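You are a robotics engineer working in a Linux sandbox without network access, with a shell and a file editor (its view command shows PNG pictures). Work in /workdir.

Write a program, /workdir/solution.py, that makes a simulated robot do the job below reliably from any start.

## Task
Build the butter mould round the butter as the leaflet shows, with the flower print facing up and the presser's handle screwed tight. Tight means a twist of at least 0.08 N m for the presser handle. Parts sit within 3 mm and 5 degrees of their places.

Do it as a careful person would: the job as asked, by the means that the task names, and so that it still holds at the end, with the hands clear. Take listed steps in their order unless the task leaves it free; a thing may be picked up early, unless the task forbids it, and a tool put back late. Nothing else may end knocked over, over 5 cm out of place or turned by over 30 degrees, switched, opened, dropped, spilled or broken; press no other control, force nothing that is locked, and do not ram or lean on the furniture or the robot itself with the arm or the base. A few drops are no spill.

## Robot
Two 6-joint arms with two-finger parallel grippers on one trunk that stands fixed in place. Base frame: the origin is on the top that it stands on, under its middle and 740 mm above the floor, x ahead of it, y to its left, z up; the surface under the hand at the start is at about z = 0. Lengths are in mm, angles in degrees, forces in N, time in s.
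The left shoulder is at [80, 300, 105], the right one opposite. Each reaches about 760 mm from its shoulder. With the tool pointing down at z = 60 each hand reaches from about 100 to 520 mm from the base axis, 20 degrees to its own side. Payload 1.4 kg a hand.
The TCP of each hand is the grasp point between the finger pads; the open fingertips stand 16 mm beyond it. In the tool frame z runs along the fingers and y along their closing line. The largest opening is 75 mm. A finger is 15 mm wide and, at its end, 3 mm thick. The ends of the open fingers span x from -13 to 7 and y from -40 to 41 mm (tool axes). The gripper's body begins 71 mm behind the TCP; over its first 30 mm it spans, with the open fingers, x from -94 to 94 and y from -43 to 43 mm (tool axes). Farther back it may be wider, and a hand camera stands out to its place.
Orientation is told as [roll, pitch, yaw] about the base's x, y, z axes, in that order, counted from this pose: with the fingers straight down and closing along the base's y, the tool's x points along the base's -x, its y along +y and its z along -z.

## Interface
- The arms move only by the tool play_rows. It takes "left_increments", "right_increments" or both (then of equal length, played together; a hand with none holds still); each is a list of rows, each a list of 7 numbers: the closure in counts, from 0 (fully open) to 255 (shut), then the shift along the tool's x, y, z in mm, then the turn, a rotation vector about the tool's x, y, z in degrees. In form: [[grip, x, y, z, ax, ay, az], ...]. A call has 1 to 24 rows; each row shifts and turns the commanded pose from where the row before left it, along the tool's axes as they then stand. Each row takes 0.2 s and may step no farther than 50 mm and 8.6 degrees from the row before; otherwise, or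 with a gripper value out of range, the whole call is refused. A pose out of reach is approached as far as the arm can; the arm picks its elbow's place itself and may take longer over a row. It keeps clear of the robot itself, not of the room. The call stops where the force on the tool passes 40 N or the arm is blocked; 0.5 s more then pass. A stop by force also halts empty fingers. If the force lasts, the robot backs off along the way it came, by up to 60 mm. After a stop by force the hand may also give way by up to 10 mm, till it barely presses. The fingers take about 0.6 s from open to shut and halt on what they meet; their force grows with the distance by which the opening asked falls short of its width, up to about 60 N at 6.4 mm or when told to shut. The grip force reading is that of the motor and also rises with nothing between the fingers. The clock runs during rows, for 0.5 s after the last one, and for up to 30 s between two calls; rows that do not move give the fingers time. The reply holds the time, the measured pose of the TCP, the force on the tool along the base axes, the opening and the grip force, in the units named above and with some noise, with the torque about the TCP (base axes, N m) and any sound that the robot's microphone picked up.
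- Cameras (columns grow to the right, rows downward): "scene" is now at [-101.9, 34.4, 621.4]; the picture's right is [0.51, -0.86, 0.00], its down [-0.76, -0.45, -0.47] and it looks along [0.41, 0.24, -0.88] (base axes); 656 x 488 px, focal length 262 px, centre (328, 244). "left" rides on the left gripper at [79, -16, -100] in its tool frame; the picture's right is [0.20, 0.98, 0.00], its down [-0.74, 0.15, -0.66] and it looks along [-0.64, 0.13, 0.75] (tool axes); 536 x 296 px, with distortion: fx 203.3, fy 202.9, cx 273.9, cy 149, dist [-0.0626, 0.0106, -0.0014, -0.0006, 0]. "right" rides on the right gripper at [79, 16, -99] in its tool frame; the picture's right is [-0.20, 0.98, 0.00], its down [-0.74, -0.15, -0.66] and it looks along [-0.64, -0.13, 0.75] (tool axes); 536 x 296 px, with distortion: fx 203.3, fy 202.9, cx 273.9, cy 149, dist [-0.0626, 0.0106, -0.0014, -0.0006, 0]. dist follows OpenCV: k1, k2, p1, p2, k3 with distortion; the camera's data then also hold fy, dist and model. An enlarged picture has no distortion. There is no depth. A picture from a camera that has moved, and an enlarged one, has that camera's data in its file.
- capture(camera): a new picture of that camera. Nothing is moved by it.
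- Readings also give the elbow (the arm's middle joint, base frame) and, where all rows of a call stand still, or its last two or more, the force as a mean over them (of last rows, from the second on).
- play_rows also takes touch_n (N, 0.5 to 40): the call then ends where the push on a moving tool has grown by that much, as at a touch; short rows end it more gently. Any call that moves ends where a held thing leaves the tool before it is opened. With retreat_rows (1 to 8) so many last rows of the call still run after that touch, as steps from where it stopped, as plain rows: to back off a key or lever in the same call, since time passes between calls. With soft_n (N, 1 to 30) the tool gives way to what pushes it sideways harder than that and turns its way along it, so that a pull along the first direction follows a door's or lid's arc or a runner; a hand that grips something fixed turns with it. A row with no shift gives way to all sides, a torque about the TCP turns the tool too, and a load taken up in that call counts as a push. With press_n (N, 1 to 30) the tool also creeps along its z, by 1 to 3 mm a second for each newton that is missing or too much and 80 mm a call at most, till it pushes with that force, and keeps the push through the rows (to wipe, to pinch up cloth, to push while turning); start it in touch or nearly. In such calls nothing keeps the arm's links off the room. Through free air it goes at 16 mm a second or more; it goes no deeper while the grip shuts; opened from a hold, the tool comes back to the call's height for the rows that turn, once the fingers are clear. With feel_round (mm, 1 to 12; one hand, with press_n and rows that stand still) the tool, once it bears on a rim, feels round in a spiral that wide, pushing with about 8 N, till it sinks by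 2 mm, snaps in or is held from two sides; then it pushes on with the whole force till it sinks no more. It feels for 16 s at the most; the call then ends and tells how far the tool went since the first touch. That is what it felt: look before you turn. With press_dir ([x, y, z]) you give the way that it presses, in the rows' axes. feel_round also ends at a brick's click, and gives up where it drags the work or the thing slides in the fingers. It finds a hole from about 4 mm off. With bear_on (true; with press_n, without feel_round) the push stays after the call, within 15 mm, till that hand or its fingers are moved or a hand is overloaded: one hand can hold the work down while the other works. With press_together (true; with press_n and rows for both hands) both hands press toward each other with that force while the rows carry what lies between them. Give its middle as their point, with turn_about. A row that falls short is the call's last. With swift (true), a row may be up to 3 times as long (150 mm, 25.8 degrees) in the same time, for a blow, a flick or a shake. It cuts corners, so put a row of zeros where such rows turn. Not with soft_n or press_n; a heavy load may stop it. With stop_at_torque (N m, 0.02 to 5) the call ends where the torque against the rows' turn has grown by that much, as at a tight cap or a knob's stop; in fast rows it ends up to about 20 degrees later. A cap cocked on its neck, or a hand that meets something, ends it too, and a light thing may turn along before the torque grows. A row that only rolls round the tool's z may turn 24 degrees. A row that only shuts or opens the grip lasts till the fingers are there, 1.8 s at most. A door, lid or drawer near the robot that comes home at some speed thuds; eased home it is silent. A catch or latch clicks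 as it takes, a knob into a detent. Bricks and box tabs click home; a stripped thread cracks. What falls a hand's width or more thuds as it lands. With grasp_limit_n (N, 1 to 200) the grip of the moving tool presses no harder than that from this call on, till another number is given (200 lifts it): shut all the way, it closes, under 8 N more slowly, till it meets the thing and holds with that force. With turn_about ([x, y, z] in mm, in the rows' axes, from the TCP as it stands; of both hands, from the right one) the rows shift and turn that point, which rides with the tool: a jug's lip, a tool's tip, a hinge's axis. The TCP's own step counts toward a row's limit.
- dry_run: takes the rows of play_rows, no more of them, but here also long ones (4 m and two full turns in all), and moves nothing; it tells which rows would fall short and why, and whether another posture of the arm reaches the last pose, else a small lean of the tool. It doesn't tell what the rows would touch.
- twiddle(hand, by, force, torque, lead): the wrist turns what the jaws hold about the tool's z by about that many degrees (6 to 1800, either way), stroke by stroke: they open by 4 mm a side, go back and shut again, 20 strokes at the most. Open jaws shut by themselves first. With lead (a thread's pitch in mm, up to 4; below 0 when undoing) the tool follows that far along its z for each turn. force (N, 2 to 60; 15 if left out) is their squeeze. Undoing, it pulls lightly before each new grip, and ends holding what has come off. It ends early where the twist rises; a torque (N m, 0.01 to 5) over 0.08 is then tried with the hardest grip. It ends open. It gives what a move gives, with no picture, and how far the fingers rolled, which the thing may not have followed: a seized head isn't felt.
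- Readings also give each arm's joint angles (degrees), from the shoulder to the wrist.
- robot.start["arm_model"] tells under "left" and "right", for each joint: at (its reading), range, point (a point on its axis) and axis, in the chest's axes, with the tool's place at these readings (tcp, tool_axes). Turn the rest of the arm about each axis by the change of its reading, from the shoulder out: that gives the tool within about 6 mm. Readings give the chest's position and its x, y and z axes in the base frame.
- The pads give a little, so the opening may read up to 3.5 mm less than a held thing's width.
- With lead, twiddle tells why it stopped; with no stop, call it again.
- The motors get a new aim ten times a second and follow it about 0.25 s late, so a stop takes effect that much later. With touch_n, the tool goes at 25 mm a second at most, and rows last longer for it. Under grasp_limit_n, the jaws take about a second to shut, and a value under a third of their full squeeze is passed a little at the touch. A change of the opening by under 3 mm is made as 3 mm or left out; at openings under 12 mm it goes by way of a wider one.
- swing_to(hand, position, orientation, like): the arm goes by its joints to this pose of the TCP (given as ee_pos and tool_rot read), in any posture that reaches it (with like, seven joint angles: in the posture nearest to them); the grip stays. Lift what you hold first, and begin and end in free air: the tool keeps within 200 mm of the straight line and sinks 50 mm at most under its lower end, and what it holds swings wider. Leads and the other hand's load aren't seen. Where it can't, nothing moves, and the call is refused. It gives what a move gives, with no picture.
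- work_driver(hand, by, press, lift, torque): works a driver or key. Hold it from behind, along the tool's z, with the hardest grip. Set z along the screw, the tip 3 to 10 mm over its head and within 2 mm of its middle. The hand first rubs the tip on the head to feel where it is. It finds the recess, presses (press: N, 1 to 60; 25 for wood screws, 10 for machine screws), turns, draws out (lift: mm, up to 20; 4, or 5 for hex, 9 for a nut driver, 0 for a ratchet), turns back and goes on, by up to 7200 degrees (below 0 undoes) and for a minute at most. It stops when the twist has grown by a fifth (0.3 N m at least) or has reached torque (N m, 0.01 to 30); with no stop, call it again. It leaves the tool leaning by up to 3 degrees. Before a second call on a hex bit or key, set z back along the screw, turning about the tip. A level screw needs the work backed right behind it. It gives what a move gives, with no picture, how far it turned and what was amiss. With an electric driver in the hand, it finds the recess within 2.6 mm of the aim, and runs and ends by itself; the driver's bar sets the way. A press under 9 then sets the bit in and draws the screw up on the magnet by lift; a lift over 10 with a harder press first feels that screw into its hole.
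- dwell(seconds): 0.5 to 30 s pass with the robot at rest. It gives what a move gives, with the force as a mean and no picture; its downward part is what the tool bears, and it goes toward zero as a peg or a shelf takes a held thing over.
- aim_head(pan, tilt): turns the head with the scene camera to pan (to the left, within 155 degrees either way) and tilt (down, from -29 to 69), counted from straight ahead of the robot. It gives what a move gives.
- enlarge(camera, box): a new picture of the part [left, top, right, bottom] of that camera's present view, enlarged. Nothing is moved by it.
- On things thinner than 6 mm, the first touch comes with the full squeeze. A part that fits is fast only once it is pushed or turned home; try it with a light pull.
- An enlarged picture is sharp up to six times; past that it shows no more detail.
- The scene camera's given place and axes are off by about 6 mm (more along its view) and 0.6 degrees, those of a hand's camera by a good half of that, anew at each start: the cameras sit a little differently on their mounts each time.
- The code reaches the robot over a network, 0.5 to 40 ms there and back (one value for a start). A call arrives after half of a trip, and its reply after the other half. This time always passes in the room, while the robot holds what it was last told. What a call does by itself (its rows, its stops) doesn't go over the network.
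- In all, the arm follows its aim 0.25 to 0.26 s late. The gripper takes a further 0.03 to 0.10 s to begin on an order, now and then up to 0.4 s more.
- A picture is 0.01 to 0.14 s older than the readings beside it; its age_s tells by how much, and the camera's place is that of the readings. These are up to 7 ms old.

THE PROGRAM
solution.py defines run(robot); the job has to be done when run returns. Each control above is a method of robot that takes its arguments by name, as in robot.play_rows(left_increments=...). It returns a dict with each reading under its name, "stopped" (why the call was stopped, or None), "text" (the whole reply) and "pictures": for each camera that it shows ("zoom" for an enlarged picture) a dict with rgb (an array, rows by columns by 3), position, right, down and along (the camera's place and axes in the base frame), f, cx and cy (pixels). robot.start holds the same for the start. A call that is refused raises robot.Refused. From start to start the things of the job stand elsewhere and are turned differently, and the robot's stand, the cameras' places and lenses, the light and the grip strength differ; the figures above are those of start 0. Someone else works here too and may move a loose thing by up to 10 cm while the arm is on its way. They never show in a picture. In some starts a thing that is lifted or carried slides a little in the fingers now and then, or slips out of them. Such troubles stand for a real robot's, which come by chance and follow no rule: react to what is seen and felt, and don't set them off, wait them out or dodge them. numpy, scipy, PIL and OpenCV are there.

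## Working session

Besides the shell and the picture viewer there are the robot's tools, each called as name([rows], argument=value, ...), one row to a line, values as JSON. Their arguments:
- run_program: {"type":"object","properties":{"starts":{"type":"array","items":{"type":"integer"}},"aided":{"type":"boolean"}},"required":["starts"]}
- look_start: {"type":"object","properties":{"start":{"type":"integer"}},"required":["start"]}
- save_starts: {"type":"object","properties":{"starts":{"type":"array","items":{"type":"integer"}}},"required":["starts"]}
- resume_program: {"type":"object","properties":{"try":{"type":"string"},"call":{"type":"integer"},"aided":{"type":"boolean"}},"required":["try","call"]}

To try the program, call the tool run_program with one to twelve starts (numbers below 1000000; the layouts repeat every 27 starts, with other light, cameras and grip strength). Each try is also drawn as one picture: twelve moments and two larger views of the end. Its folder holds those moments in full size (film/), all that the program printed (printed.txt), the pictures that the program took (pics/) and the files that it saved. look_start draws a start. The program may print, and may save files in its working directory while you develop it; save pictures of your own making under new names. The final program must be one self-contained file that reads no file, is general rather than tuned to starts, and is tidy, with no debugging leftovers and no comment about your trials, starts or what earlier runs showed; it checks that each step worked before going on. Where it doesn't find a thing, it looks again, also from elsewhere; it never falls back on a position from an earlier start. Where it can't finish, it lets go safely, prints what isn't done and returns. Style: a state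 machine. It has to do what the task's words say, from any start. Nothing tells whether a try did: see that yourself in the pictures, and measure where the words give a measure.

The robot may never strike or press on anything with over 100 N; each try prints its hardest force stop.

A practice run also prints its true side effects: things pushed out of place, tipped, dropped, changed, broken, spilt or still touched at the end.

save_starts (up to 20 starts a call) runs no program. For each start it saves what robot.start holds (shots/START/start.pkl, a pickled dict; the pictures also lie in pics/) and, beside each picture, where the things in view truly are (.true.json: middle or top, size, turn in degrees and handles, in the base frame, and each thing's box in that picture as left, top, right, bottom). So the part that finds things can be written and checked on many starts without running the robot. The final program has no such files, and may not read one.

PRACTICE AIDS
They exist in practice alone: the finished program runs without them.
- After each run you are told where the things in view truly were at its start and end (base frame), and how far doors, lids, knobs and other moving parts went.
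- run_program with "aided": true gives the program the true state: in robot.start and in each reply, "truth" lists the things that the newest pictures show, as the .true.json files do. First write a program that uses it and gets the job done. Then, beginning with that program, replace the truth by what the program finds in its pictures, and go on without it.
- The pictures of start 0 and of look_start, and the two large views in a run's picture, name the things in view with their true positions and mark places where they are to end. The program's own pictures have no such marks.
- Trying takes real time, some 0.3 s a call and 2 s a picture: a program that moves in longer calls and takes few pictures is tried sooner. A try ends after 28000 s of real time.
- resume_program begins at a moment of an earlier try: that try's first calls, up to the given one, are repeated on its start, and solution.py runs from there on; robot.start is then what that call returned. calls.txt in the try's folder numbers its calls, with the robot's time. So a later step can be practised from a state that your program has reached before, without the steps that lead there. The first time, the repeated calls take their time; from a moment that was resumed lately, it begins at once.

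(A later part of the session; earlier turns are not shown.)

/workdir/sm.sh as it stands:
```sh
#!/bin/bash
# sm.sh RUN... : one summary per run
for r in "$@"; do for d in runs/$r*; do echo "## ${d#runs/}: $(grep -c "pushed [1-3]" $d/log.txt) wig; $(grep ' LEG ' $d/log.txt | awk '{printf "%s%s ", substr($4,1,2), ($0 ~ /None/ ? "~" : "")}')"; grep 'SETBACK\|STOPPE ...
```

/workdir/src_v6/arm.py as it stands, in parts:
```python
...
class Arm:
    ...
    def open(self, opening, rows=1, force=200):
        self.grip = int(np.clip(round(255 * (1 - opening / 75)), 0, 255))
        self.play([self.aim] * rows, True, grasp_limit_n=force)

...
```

run_program(starts=[54,57,58,62,69,74,77,79,80,50,85,52], aided=true)

```text
start 54: the program ran to its end; ended at 1434 s after 1128 calls; force stops 0; side effects: none; picture: runs/040_start54/film.png
truly, at the start (base frame, mm): butter mould base middle [431.0, 371.0, 18.0], turned -9.0 degrees; flower print plate middle [83.0, 105.0, 6.0], turned -102.0 degrees; chilled butter block middle [480.0, 195.0, 24.0], turned -103.0 degrees; grooved side board middle [220.0, 466.0, 46.0], turned -122.0 degrees; end board middle [118.0, 475.0, 42.0], turned -32.0 degrees; clamping yoke middle [367.0, 770.0, 21.0], turned 70.0 degrees; grooved side board middle [181.0, 490.0, 46.0], turned -122.0 degrees; end board middle [167.0, 554.0, 42.0], turned -32.0 degrees; clamping yoke middle [242.0, 655.0, 21.0], turned -59.0 degrees; presser plate middle [168.0, -52.0, 15.0], turned 24.0 degrees; presser handle middle [343.0, -37.0, 17.0], turned -58.0 degrees; milk setting bowl middle [538.0, -160.0, 42.0], turned -94.0 degrees; butter saucer middle [311.0, 88.0, 6.0], turned -94.0 degrees; leaflet middle [682.0, 300.0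, 133.0], turned -94.0 degrees; board rack middle [181.0, 490.0, 11.0], turned -122.0 degrees
truly, at the end (base frame, mm): butter mould base middle [431.0, 371.0, 18.0], turned -9.0 degrees; chilled butter block middle [429.0, 371.0, 64.0], turned -10.0 degrees; grooved side board middle [436.0, 402.0, 58.0], turned -9.0 degrees; end board middle [371.0, 381.0, 62.0], turned 170.0 degrees; clamping yoke middle [513.0, 358.0, 87.0], turned 170.0 degrees; grooved side board middle [425.0, 339.0, 58.0], turned 171.0 degrees; end board middle [492.0, 361.0, 62.0], turned -10.0 degrees; clamping yoke middle [349.0, 384.0, 87.0], turned -10.0 degrees; presser plate middle [440.0, 370.0, 107.0], turned 171.0 degrees; presser handle middle [343.0, -37.0, 17.0], turned -58.0 degrees
Not done: end B, presser, handle (the end 1 is not to be found).

start 57: the program ran to its end; ended at 998 s after 860 calls; force stops 0; side effects: none; picture: runs/040_start57/film.png
truly, at the start (base frame, mm): butter mould base middle [398.0, -45.0, 18.0], turned -11.0 degrees; flower print plate middle [119.0, -172.0, 6.0], turned 173.0 degrees; chilled butter block middle [194.0, 60.0, 24.0], turned 63.0 degrees; grooved side board middle [461.0, 156.0, 46.0], turned -114.0 degrees; end board middle [358.0, 150.0, 42.0], turned -24.0 degrees; clamping yoke middle [418.0, 333.0, 21.0], turned -71.0 degrees; grooved side board middle [419.0, 175.0, 46.0], turned -114.0 degrees; end board middle [396.0, 236.0, 42.0], turned -24.0 degrees; presser plate middle [160.0, -415.0, 15.0], turned 62.0 degrees; presser handle middle [348.0, -429.0, 17.0], turned -117.0 degrees; butter saucer middle [333.0, -264.0, 6.0], turned -91.0 degrees; board rack middle [419.0, 175.0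, 11.0], turned -114.0 degrees; cream crock middle [606.0, 449.0, 97.0], turned -91.0 degrees; milk setting bowl middle [573.0, -500.0, 42.0], turned -91.0 degrees; leaflet middle [655.0, -58.0, 133.0], turned -92.0 degrees
truly, at the end (base frame, mm): butter mould base middle [398.0, -45.0, 18.0], turned -11.0 degrees; flower print plate middle [397.0, -44.0, 34.0], turned 169.0 degrees; chilled butter block middle [397.0, -46.0, 64.0], turned 170.0 degrees; grooved side board middle [404.0, -13.0, 58.0], turned -11.0 degrees; end board middle [458.0, -57.0, 62.0], turned -11.0 degrees; clamping yoke middle [316.0, -29.0, 87.0], turned 169.0 degrees; grooved side board middle [392.0, -77.0, 58.0], turned 169.0 degrees; end board middle [337.0, -34.0, 62.0], turned 169.0 degrees; clamping yoke middle [479.0, -61.0, 87.0], turned 169.0 degrees; presser plate middle [397.0, -45.0, 103.0], turned 167.0 degrees; presser handle middle [397.0, -45.0, 130.0], turned -87.0 degrees
The mould is built and its handle is tight.

start 58: the program ran to its end; ended at 1077 s after 873 calls; force stops 0; side effects: none; picture: runs/040_start58/film.png
truly, at the start (base frame, mm): butter mould base middle [300.0, -52.0, 18.0], turned -79.0 degrees; flower print plate middle [125.0, -114.0, 6.0], turned 102.0 degrees; chilled butter block middle [483.0, -107.0, 24.0], turned -139.0 degrees; grooved side board middle [380.0, 219.0, 46.0], turned -74.0 degrees; end board middle [304.0, 149.0, 42.0], turned 16.0 degrees; clamping yoke middle [14.0, 159.0, 21.0], turned 45.0 degrees; grooved side board middle [336.0, 206.0, 46.0], turned -74.0 degrees; end board middle [279.0, 239.0, 42.0], turned 16.0 degrees; clamping yoke middle [306.0, 400.0, 21.0], turned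 -82.0 degrees; presser plate middle [450.0, -443.0, 15.0], turned 136.0 degrees; presser handle middle [253.0, -307.0, 17.0], turned -124.0 degrees; butter saucer middle [398.0, -287.0, 6.0], turned -81.0 degrees; board rack middle [336.0, 206.0, 11.0], turned -74.0 degrees; cream crock middle [539.0, 464.0, 97.0], turned -81.0 degrees; milk setting bowl middle [675.0, -476.0, 42.0], turned -81.0 degrees; leaflet middle [682.0, 81.0, 133.0], turned -82.0 degrees
truly, at the end (base frame, mm): butter mould base middle [300.0, -52.0, 18.0], turned -79.0 degrees; chilled butter block middle [299.0, -53.0, 64.0], turned -79.0 degrees; grooved side board middle [268.0, -58.0, 58.0], turned 101.0 degrees; end board middle [312.0, -112.0, 62.0], turned -79.0 degrees; clamping yoke middle [315.0, -133.0, 87.0], turned -79.0 degrees; grooved side board middle [331.0, -46.0, 58.0], turned -79.0 degrees; end board middle [288.0, 9.0, 62.0], turned -80.0 degrees; clamping yoke middle [284.0, 29.0, 87.0], turned -79.0 degrees; presser plate middle [299.0, -51.0, 103.0], turned -81.0 degrees; presser handle middle [299.0, -51.0, 130.0], turned 70.0 degrees
The mould is built and its handle is tight.

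start 62: the program ran to its end; ended at 1108 s after 929 calls; force stops 0; side effects: none; picture: runs/040_start62/film.png
truly, at the start (base frame, mm): butter mould base middle [492.0, 172.0, 18.0], turned -175.0 degrees; flower print plate middle [267.0, 42.0, 6.0], turned -102.0 degrees; chilled butter block middle [192.0, 86.0, 24.0], turned 63.0 degrees; grooved side board middle [461.0, 492.0, 46.0], turned -105.0 degrees; end board middle [360.0, 470.0, 42.0], turned -15.0 degrees; clamping yoke middle [148.0, 438.0, 21.0], turned -141.0 degrees; grooved side board middle [417.0, 504.0, 46.0], turned -105.0 degrees; end board middle [385.0, 561.0, 42.0], turned -15.0 degrees; clamping yoke middle [558.0, 560.0, 21.0], turned 168.0 degrees; presser plate middle [100.0, -71.0, 15.0], turned -11.0 degrees; presser handle middle [265.0, -203.0, 17.0], turned 8.0 degrees; milk setting bowl middle [550.0, -294.0, 42.0], turned -102.0 degrees; board rack middle [417.0, 504.0, 11.0], turned -105.0 degrees; butter saucer middle [359.0, -18.0, 6.0], turned -102.0 degrees
truly, at the end (base frame, mm): butter mould base middle [492.0, 172.0, 18.0], turned -175.0 degrees; chilled butter block middle [496.0, 170.0, 64.0], turned -175.0 degrees; grooved side board middle [489.0, 205.0, 58.0], turned 5.0 degrees; end board middle [554.0, 177.0, 62.0], turned -175.0 degrees; clamping yoke middle [410.0, 165.0, 87.0], turned -175.0 degrees; grooved side board middle [495.0, 140.0, 58.0], turned -175.0 degrees; end board middle [430.0, 167.0, 62.0], turned -175.0 degrees; clamping yoke middle [574.0, 179.0, 87.0], turned 5.0 degrees; presser plate middle [491.0, 172.0, 103.0], turned 3.0 degrees; presser handle middle [491.0, 172.0, 130.0], turned -87.0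 degrees
The mould is built and its handle is tight.

start 69: the program ran to its end; ended at 815 s after 749 calls; force stops 0; side effects: none; picture: runs/040_start69/film.png
truly, at the start (base frame, mm): butter mould base middle [263.0, -75.0, 18.0], turned -23.0 degrees; flower print plate middle [464.0, -65.0, 6.0], turned -87.0 degrees; chilled butter block middle [264.0, -321.0, 24.0], turned 86.0 degrees; grooved side board middle [337.0, 241.0, 46.0], turned -92.0 degrees; end board middle [243.0, 197.0, 42.0], turned -2.0 degrees; clamping yoke middle [99.0, 97.0, 21.0], turned -167.0 degrees; grooved side board middle [291.0, 243.0, 46.0], turned -92.0 degrees; end board middle [246.0, 291.0, 42.0], turned -2.0 degrees; clamping yoke middle [163.0, 221.0, 21.0], turned 27.0 degrees; presser plate middle [338.0, -465.0, 15.0], turned -76.0 degrees; presser handle middle [461.0, -455.0, 17.0], turned -45.0 degrees; butter saucer middle [413.0, -287.0, 6.0], turned -79.0 degrees; board rack middle [291.0, 243.0, 11.0], turned -92.0 degrees; cream crock middle [528.0, 468.0, 97.0], turned -79.0 degrees; leaflet middle [615.0, 101.0, 133.0], turned -87.0 degrees; milk setting bowl middle [697.0, -467.0, 42.0], turned -79.0 degrees
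truly, at the end (base frame, mm): butter mould base middle [263.0, -75.0, 18.0], turned -23.0 degrees; chilled butter block middle [263.0, -74.0, 64.0], turned 156.0 degrees; grooved side board middle [276.0, -45.0, 58.0], turned -23.0 degrees; end board middle [206.0, -51.0, 62.0], turned -24.0 degrees; clamping yoke middle [187.0, -42.0, 87.0], turned 157.0 degrees; grooved side board middle [250.0, -104.0, 58.0], turned 157.0 degrees; end board middle [319.0, -99.0, 62.0], turned -23.0 degrees; clamping yoke middle [339.0, -108.0, 87.0], turned -23.0 degrees; presser plate middle [262.0, -74.0, 103.0], turned -25.0 degrees; presser handle middle [262.0, -74.0, 130.0], turned 99.0 degrees
The mould is built and its handle is tight.

start 74: the program ran to its end; ended at 966 s after 839 calls; force stops 0; side effects: none; picture: runs/040_start74/film.png
truly, at the start (base frame, mm): butter mould base middle [423.0, -207.0, 18.0], turned 115.0 degrees; flower print plate middle [204.0, -281.0, 6.0], turned -64.0 degrees; chilled butter block middle [97.0, -459.0, 24.0], turned 80.0 degrees; grooved side board middle [240.0, 48.0, 46.0], turned -96.0 degrees; end board middle [144.0, 11.0, 42.0], turned -6.0 degrees; clamping yoke middle [372.0, 357.0, 21.0], turned 108.0 degrees; grooved side board middle [194.0, 53.0, 46.0], turned -96.0 degrees; end board middle [153.0, 104.0, 42.0], turned -6.0 degrees; clamping yoke middle [415.0, 89.0, 21.0], turned 91.0 degrees; presser plate middle [205.0, -572.0, 15.0], turned 161.0 degrees; presser handle middle [360.0, -616.0, 17.0], turned 158.0 degrees; butter saucer middle [332.0, -444.0, 6.0], turned -94.0 degrees; cream crock middle [633.0, 258.0, 97.0], turned -94.0 degrees; leaflet middle [661.0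, -288.0, 133.0], turned -93.0 degrees; board rack middle [194.0, 53.0, 11.0], turned -96.0 degrees; milk setting bowl middle [562.0, -689.0, 42.0], turned -94.0 degrees
truly, at the end (base frame, mm): butter mould base middle [423.0, -207.0, 18.0], turned 114.0 degrees; grooved side board middle [453.0, -194.0, 58.0], turned -66.0 degrees; end board middle [397.0, -151.0, 62.0], turned -66.0 degrees; clamping yoke middle [457.0, -282.0, 87.0], turned 114.0 degrees; grooved side board middle [394.0, -220.0, 58.0], turned 114.0 degrees; end board middle [448.0, -263.0, 62.0], turned -66.0 degrees; clamping yoke middle [389.0, -131.0, 87.0], turned 114.0 degrees; presser plate middle [423.0, -206.0, 103.0], turned -68.0 degrees; presser handle middle [423.0, -206.0, 130.0], turned 87.0 degrees
The mould is built and its handle is tight.

start 77: the program ran to its end; ended at 937 s after 826 calls; force stops 0; side effects: none; picture: runs/040_start77/film.png
truly, at the start (base frame, mm): butter mould base middle [398.0, 187.0, 18.0], turned -19.0 degrees; flower print plate middle [149.0, -6.0, 6.0], turned 99.0 degrees; chilled butter block middle [257.0, -64.0, 24.0], turned -101.0 degrees; grooved side board middle [453.0, 466.0, 46.0], turned -110.0 degrees; end board middle [350.0, 454.0, 42.0], turned -20.0 degrees; clamping yoke middle [524.0, 490.0, 21.0], turned 171.0 degrees; grooved side board middle [409.0, 482.0, 46.0], turned -110.0 degrees; end board middle [383.0, 543.0, 42.0], turned -20.0 degrees; clamping yoke middle [444.0, 745.0, 21.0], turned -63.0 degrees; presser plate middle [53.0, -125.0, 15.0], turned 51.0 degrees; presser handle middle [269.0, -235.0, 17.0], turned -39.0 degrees; milk setting bowl middle [534.0, -302.0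, 42.0], turned -102.0 degrees; board rack middle [409.0, 482.0, 11.0], turned -110.0 degrees; butter saucer middle [342.0, -27.0, 6.0], turned -102.0 degrees
truly, at the end (base frame, mm): butter mould base middle [398.0, 187.0, 18.0], turned -19.0 degrees; grooved side board middle [409.0, 218.0, 58.0], turned -20.0 degrees; end board middle [339.0, 208.0, 62.0], turned -20.0 degrees; clamping yoke middle [319.0, 216.0, 87.0], turned 160.0 degrees; grooved side board middle [387.0, 157.0, 58.0], turned 160.0 degrees; end board middle [456.0, 167.0, 62.0], turned 160.0 degrees; clamping yoke middle [476.0, 160.0, 87.0], turned -20.0 degrees; presser plate middle [399.0, 188.0, 103.0], turned 159.0 degrees; presser handle middle [399.0, 188.0, 130.0], turned -172.0 degrees
The mould is built and its handle is tight.

start 79: the program ran to its end; ended at 878 s after 765 calls; force stops 0; side effects: none; picture: runs/040_start79/film.png
truly, at the start (base frame, mm): butter mould base middle [285.0, -239.0, 18.0], turned 162.0 degrees; flower print plate middle [186.0, -416.0, 6.0], turned 94.0 degrees; chilled butter block middle [36.0, -492.0, 24.0], turned 128.0 degrees; grooved side board middle [343.0, 19.0, 46.0], turned -104.0 degrees; end board middle [242.0, -4.0, 42.0], turned -14.0 degrees; clamping yoke middle [452.0, -30.0, 21.0], turned -19.0 degrees; grooved side board middle [298.0, 30.0, 46.0], turned -104.0 degrees; end board middle [265.0, 87.0, 42.0], turned -14.0 degrees; clamping yoke middle [124.0, -69.0, 21.0], turned -169.0 degrees; presser plate middle [200.0, -675.0, 15.0], turned -28.0 degrees; presser handle middle [402.0, -505.0, 17.0], turned -177.0 degrees; leaflet middle [609.0, -269.0, 133.0], turned -99.0 degrees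; butter saucer middle [306.0, -461.0, 6.0], turned -97.0 degrees; cream crock middle [642.0, 225.0, 97.0], turned -97.0 degrees; board rack middle [298.0, 30.0, 11.0], turned -104.0 degrees; milk setting bowl middle [522.0, -718.0, 42.0], turned -97.0 degrees
truly, at the end (base frame, mm): butter mould base middle [285.0, -239.0, 18.0], turned 162.0 degrees; flower print plate middle [285.0, -239.0, 34.0], turned 162.0 degrees; chilled butter block middle [285.0, -241.0, 64.0], turned 162.0 degrees; grooved side board middle [295.0, -208.0, 58.0], turned -18.0 degrees; end board middle [226.0, -220.0, 62.0], turned -18.0 degrees; clamping yoke middle [205.0, -213.0, 87.0], turned -18.0 degrees; grooved side board middle [274.0, -269.0, 58.0], turned 162.0 degrees; end board middle [343.0, -258.0, 62.0], turned -18.0 degrees; clamping yoke middle [363.0, -265.0, 87.0], turned -18.0 degrees; presser plate middle [283.0, -239.0, 103.0], turned -20.0 degrees; presser handle middle [283.0, -239.0, 130.0], turned 83.0 degrees
The mould is built and its handle is tight.

start 80: the program ran to its end; ended at 933 s after 803 calls; force stops 0; side effects: none; picture: runs/040_start80/film.png
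truly, at the start (base frame, mm): butter mould base middle [343.0, 276.0, 18.0], turned 114.0 degrees; flower print plate middle [114.0, -180.0, 6.0], turned -77.0 degrees; chilled butter block middle [333.0, 14.0, 28.0], turned -86.0 degrees; grooved side board middle [267.0, 531.0, 46.0], turned -84.0 degrees; end board middle [180.0, 475.0, 42.0], turned 6.0 degrees; clamping yoke middle [76.0, 612.0, 21.0], turned 113.0 degrees; grooved side board middle [221.0, 526.0, 46.0], turned -84.0 degrees; end board middle [170.0, 568.0, 42.0], turned 6.0 degrees; clamping yoke middle [83.0, 766.0, 21.0], turned -123.0 degrees; presser plate middle [149.0, 178.0, 15.0], turned -98.0 degrees; presser handle middle [183.0, -24.0, 17.0], turned 85.0 degrees; leaflet middle [590.0, 409.0, 133.0], turned -79.0 degrees; milk setting bowl middle [586.0, -168.0, 42.0], turned -83.0 degrees; butter saucer middle [333.0, 14.0, 6.0], turned -86.0 degrees; board rack middle [221.0, 526.0, 11.0], turned -84.0 degrees
truly, at the end (base frame, mm): butter mould base middle [343.0, 276.0, 18.0], turned 114.0 degrees; chilled butter block middle [342.0, 276.0, 64.0], turned -65.0 degrees; grooved side board middle [372.0, 288.0, 58.0], turned -66.0 degrees; end board middle [367.0, 220.0, 62.0], turned -66.0 degrees; clamping yoke middle [309.0, 351.0, 87.0], turned 114.0 degrees; grooved side board middle [313.0, 263.0, 58.0], turned 114.0 degrees; end board middle [317.0, 332.0, 62.0], turned -67.0 degrees; clamping yoke middle [376.0, 199.0, 87.0], turned 114.0 degrees; presser plate middle [342.0, 276.0, 103.0], turned 112.0 degrees; presser handle middle [342.0, 276.0, 130.0], turned -138.0 degrees
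The mould is built and its handle is tight.

start 50: the program ran to its end; ended at 971 s after 842 calls; force stops 0; side effects: none; picture: runs/040_start50/film.png
truly, at the start (base frame, mm): butter mould base middle [398.0, 187.0, 18.0], turned -19.0 degrees; flower print plate middle [149.0, -6.0, 6.0], turned 99.0 degrees; chilled butter block middle [257.0, -64.0, 24.0], turned -101.0 degrees; grooved side board middle [453.0, 466.0, 46.0], turned -110.0 degrees; end board middle [350.0, 454.0, 42.0], turned -20.0 degrees; clamping yoke middle [524.0, 490.0, 21.0], turned 171.0 degrees; grooved side board middle [409.0, 482.0, 46.0], turned -110.0 degrees; end board middle [383.0, 543.0, 42.0], turned -20.0 degrees; clamping yoke middle [444.0, 745.0, 21.0], turned -63.0 degrees; presser plate middle [53.0, -125.0, 15.0], turned 51.0 degrees; presser handle middle [269.0, -235.0, 17.0], turned -39.0 degrees; milk setting bowl middle [534.0, -302.0, 42.0], turned -102.0 degrees; board rack middle [409.0, 482.0, 11.0], turned -110.0 degrees; butter saucer middle [342.0, -27.0, 6.0], turned -102.0 degrees
truly, at the end (base frame, mm): butter mould base middle [398.0, 187.0, 18.0], turned -19.0 degrees; grooved side board middle [409.0, 218.0, 58.0], turned -20.0 degrees; end board middle [340.0, 207.0, 62.0], turned -20.0 degrees; clamping yoke middle [320.0, 216.0, 87.0], turned 160.0 degrees; grooved side board middle [387.0, 157.0, 58.0], turned 160.0 degrees; end board middle [456.0, 166.0, 62.0], turned 160.0 degrees; clamping yoke middle [476.0, 159.0, 87.0], turned -20.0 degrees; presser plate middle [398.0, 188.0, 103.0], turned 159.0 degrees; presser handle middle [398.0, 188.0, 130.0], turned -155.0 degrees
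The mould is built and its handle is tight.

start 85: the program ran to its end; ended at 955 s after 786 calls; force stops 0; side effects: none; picture: runs/040_start85/film.png
truly, at the start (base frame, mm): butter mould base middle [300.0, -52.0, 18.0], turned -79.0 degrees; flower print plate middle [125.0, -114.0, 6.0], turned 102.0 degrees; chilled butter block middle [483.0, -107.0, 24.0], turned -139.0 degrees; grooved side board middle [380.0, 219.0, 46.0], turned -74.0 degrees; end board middle [304.0, 149.0, 42.0], turned 16.0 degrees; clamping yoke middle [14.0, 159.0, 21.0], turned 45.0 degrees; grooved side board middle [336.0, 206.0, 46.0], turned -74.0 degrees; end board middle [279.0, 239.0, 42.0], turned 16.0 degrees; clamping yoke middle [306.0, 400.0, 21.0], turned -82.0 degrees; presser plate middle [450.0, -443.0, 15.0], turned 136.0 degrees; presser handle middle [253.0, -307.0, 17.0], turned -124.0 degrees; butter saucer middle [398.0, -287.0, 6.0], turned -81.0 degrees; board rack middle [336.0, 206.0, 11.0], turned -74.0 degrees; cream crock middle [539.0, 464.0, 97.0], turned -81.0 degrees; milk setting bowl middle [675.0, -476.0, 42.0], turned -81.0 degrees; leaflet middle [682.0, 81.0, 133.0], turned -82.0 degrees
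truly, at the end (base frame, mm): butter mould base middle [300.0, -52.0, 18.0], turned -79.0 degrees; chilled butter block middle [302.0, -50.0, 64.0], turned -79.0 degrees; grooved side board middle [268.0, -58.0, 58.0], turned 101.0 degrees; end board middle [312.0, -112.0, 62.0], turned -79.0 degrees; clamping yoke middle [316.0, -134.0, 87.0], turned -79.0 degrees; grooved side board middle [331.0, -45.0, 58.0], turned -79.0 degrees; end board middle [288.0, 9.0, 62.0], turned -79.0 degrees; clamping yoke middle [284.0, 30.0, 87.0], turned -79.0 degrees; presser plate middle [299.0, -50.0, 103.0], turned -81.0 degrees; presser handle middle [299.0, -50.0, 130.0], turned 61.0 degrees
The mould is built and its handle is tight.

start 52: the program ran to its end; ended at 982 s after 868 calls; force stops 0; side effects: none; picture: runs/040_start52/film.png
truly, at the start (base frame, mm): butter mould base middle [285.0, -239.0, 18.0], turned 162.0 degrees; flower print plate middle [186.0, -416.0, 6.0], turned 94.0 degrees; chilled butter block middle [36.0, -492.0, 24.0], turned 128.0 degrees; grooved side board middle [343.0, 19.0, 46.0], turned -104.0 degrees; end board middle [242.0, -4.0, 42.0], turned -14.0 degrees; clamping yoke middle [452.0, -30.0, 21.0], turned -19.0 degrees; grooved side board middle [298.0, 30.0, 46.0], turned -104.0 degrees; end board middle [265.0, 87.0, 42.0], turned -14.0 degrees; clamping yoke middle [124.0, -69.0, 21.0], turned -169.0 degrees; presser plate middle [200.0, -675.0, 15.0], turned -28.0 degrees; presser handle middle [402.0, -505.0, 17.0], turned -177.0 degrees; leaflet middle [609.0, -269.0, 133.0], turned -99.0 degrees; butter saucer middle [306.0, -461.0, 6.0], turned -97.0 degrees; cream crock middle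 [642.0, 225.0, 97.0], turned -97.0 degrees; board rack middle [298.0, 30.0, 11.0], turned -104.0 degrees; milk setting bowl middle [522.0, -718.0, 42.0], turned -97.0 degrees
truly, at the end (base frame, mm): butter mould base middle [285.0, -239.0, 18.0], turned 162.0 degrees; flower print plate middle [285.0, -239.0, 34.0], turned 161.0 degrees; chilled butter block middle [285.0, -241.0, 64.0], turned 161.0 degrees; grooved side board middle [295.0, -208.0, 58.0], turned -18.0 degrees; end board middle [226.0, -219.0, 62.0], turned -18.0 degrees; clamping yoke middle [206.0, -213.0, 87.0], turned -18.0 degrees; grooved side board middle [274.0, -269.0, 58.0], turned 162.0 degrees; end board middle [343.0, -258.0, 62.0], turned -18.0 degrees; clamping yoke middle [363.0, -265.0, 87.0], turned -18.0 degrees; presser plate middle [284.0, -238.0, 103.0], turned -20.0 degrees; presser handle middle [284.0, -238.0, 130.0], turned 56.0 degrees
The mould is built and its handle is tight.
```

```bash
cd /workdir && cp -r src src_v6; N=9 ./sm.sh 040
```

```text
## 040_start50: 0 wig; pl pl bu si si~ si en en~ en en yo yo pr ha~ ha 
## 040_start52: 4 wig; pl pl bu si si si si en en yo yo pr ha~ ha 
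269 SETBACK the side 1 does not go in
## 040_start54: 2 wig; pl pl~ pl~ pl bu bu si si~ si en si si~ si~ si~ si en en~ en~ en~ en si si si yo yo pr 
125 STOPPED play_rows stopped in row 3 (left hand): the held thing left the tool; the commanded pose is now the measured one
162 SETBACK the butter does not sit right
188 STOPPED play_rows stopped in row 2 (left hand): the held thing left the tool; the commanded pose is now the measured one
403 SETBACK the end 1 is not where it was put
471 SETBACK the right arm has no clear way
616 SETBACK the end 1 is gone
743 SETBACK the end 1 does not sit right
1020 SETBACK the presser does not sit right
1038 SETBACK the presser is not to be found
## 040_start57: 1 wig; pl pl bu bu si si en en en yo yo pr pr ha~ ha 
108 SETBACK the butter does not sit right
136 STOPPED play_rows stopped in row 3 (left hand): the held thing left the tool; the commanded pose is now the measured one
537 SETBACK the presser is not under the hand
## 040_start58: 0 wig; pl pl bu bu si si en en en yo yo yo pr ha~ ha~ ha 
85 STOPPED play_rows stopped in row 2 (right hand): the held thing left the tool; the commanded pose is now the measured one
238 STOPPED play_rows stopped in row 4 (right hand): the held thing left the tool; the commanded pose is now the measured one
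238 SETBACK the right arm stopped: stopped in row 4 (right hand): the held thing left the tool; the commanded pose is now the meas
449 STOPPED play_rows stopped in row 4 (right hand): the held thing left the tool; the commanded pose is now the measured one
449 SETBACK the right arm stopped: stopped in row 4 (right hand): the held thing left the tool; the commanded pose is now the meas
## 040_start62: 1 wig; pl pl pl bu si si~ si en en en si yo yo pr ha~ ha 
37 STOPPED play_rows stopped in row 4 (left hand): the held thing left the tool; the commanded pose is now the measured one
37 SETBACK the left arm stopped: stopped in row 4 (left hand): the held thing left the tool; the commanded pose is now the measure
364 SETBACK the end 2 is not under the hand
## 040_start69: 0 wig; pl pl bu si si si en en yo yo pr ha~ ha 
## 040_start74: 0 wig; pl pl bu si si si en en yo yo~ yo pr ha~ ha 
## 040_start77: 0 wig; pl pl bu si si~ si en en~ en en yo yo pr ha~ ha 
## 040_start79: 0 wig; pl pl bu si si si en en yo yo pr ha~ ha 
112 STOPPED play_rows stopped in row 3 (right hand): the held thing left the tool; the commanded pose is now the measured one
## 040_start80: 0 wig; pl pl bu si si en en yo yo pr ha~ ha~ ha ha~ ha 
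517 STOPPED play_rows stopped in row 4 (left hand): the held thing left the tool; the commanded pose is now the measured one
517 SETBACK the left arm stopped: stopped in row 4 (left hand): the held thing left the tool; the commanded pose is now the measur
## 040_start85: 0 wig; pl pl bu bu si si en en yo yo pr ha~ ha~ ha 
```

```bash
cd /workdir && cat > tmp/bt.py <<'E'
# history of a part's true offset in the base's axes: bt.py KIND RUN
import sys,re,glob,numpy as np
kind=sys.argv[1]
for d in sorted(glob.glob(f'/workdir/runs/{sys.argv[2]}*')):
    base=None; out=[]; st=''; last=None
    for l in open(d+'/log.txt'):
        w=l.split()
        if len(w)>3 and w[2]=='==': st=w[3][:4]+(':'+w[4][:2] if len(w)>4 else '')
        if ' TRUTH ' in l:
            for m in re.findall(r"(\w+)\((-?\d+),(-?\d+),(-?\d+) y(-?\d+) t(\d+)\)",l):
                v=list(map(int,m[1:]))
                if m[0]=='base': base=v
                if m[0]==kind and base and abs(v[2]-{'butter':64,'presser':103}[kind])<2:
                    a=np.radians(base[3]); dx,dy=v[0]-base[0],v[1]-base[1]; o=np.array([dx*np.cos(a)+dy*np.sin(a),-dx*np.sin(a)+dy*np.cos(a)])
                    if np.hypot(*o)<15 and (last is None or np.hypot(*(o-last))>1.2): out.append('%s %s(%.1f,%.1f)'%(w[0],st,*o)); last=o
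    print(d.split('start')[-1],*out[:8])
E
python3 tmp/bt.py butter 040
```

```text
50 95 rele:bu(-0.6,-1.3)
52 123 line:bu(0.6,1.3) 131 line:bu(-1.0,-0.3) 176 line:si(0.3,-1.0) 221 line:si(-0.3,1.0)
54 138 line:bu(-1.1,0.8) 139 line:bu(-3.1,0.5) 153 rele:bu(-2.3,1.7) 200 line:bu(-1.0,-0.2) 245 push:si(-2.1,0.7) 560 rele:si(-1.0,-0.2)
57 90 line:bu(-1.4,1.8) 99 rele:bu(-3.3,1.4) 136 gras:bu(-2.2,0.6) 144 line:bu(-5.3,1.0) 151 line:bu(-0.2,1.0) 596 rele:pr(-0.8,-1.2)
58 99 line:bu(1.4,-3.3) 104 line:bu(-0.2,-1.0)
62 133 line:bu(-0.2,-2.0) 636 rele:pr(0.2,2.0) 901 scre:ha(-4.7,3.4) 903 scre:ha(-3.8,2.3)
69 91 line:bu(-0.9,-0.4) 114 rele:bu(-0.4,0.9)
74 99 line:bu(0.4,3.1) 110 rele:bu(0.4,0.9) 750 scre:ha(-0.1,2.2)
77 110 line:bu(0.0,0.0)
79 124 line:bu(0.6,1.3) 126 line:bu(0.0,0.0) 205 line:si(-0.6,1.9)
80 94 rele:bu(0.4,0.9)
85 94 line:bu(-0.4,-2.0) 475 rele:pr(-1.8,1.4) 476 rele:pr(-1.4,3.3)
```

```bash
cd /workdir; wc -l src/*.py
```

```text
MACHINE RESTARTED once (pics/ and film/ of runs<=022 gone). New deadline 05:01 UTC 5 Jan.
022 findings: butter crushed by grasp_limit closing (use position control instead); note_slid accepted wild fits at low support; check too strict; side boards knocked out (27, 32).
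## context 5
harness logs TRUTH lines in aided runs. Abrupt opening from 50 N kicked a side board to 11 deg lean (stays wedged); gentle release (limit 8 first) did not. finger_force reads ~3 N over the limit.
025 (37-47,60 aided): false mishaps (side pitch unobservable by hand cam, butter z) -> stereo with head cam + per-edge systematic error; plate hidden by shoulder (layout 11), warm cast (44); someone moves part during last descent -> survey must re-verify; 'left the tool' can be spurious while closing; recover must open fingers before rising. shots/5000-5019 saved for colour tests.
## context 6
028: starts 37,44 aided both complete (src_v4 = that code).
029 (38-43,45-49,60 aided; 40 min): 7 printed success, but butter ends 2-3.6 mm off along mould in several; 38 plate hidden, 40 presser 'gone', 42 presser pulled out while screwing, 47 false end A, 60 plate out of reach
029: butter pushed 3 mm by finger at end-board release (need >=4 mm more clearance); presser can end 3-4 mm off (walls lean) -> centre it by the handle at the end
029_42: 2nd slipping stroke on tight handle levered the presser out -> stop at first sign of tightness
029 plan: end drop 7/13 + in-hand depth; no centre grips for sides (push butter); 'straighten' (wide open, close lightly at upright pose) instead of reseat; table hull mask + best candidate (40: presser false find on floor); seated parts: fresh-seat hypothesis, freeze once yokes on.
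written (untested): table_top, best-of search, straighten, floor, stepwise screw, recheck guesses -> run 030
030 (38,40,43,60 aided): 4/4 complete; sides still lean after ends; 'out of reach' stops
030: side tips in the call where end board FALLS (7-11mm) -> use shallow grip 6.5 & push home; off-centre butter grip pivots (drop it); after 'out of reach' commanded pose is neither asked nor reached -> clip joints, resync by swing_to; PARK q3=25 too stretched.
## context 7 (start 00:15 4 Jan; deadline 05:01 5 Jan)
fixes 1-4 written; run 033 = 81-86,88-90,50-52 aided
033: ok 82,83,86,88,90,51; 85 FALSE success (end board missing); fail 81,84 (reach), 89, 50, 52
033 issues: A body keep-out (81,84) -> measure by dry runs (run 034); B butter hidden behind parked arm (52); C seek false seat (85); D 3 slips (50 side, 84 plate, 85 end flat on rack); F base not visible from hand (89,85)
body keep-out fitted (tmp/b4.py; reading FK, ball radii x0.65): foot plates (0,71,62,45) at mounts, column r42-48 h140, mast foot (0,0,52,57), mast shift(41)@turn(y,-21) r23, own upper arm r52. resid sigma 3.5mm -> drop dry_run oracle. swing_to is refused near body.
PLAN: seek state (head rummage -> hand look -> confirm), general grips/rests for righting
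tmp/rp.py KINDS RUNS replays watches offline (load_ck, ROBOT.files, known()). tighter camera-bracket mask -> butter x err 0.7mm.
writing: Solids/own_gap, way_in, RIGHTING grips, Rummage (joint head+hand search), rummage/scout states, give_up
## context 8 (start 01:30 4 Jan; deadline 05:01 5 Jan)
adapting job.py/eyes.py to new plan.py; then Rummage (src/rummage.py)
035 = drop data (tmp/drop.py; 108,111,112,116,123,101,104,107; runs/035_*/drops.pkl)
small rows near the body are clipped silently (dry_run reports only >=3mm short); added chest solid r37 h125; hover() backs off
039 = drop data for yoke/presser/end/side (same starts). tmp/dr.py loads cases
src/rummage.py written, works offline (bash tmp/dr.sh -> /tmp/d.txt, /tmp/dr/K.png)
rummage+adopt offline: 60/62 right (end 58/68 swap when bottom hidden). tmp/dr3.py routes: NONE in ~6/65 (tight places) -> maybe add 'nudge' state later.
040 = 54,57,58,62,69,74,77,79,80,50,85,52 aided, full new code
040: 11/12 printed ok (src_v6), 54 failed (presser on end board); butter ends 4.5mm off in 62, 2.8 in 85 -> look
   128 src/arm.py
    49 src/explore_lib.py
   355 src/eyes.py
   120 src/find.py
    86 src/harness.py
     6 src/head.py
   556 src/job.py
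   116 src/kin.py
    96 src/parts.py
   376 src/plan.py
   138 src/rummage.py
   181 src/shape.py
   194 src/vision.py
   148 src/world.py
    40 src/x1.py
    40 src/x2.py
    22 src/x3.py
  2651 total
```

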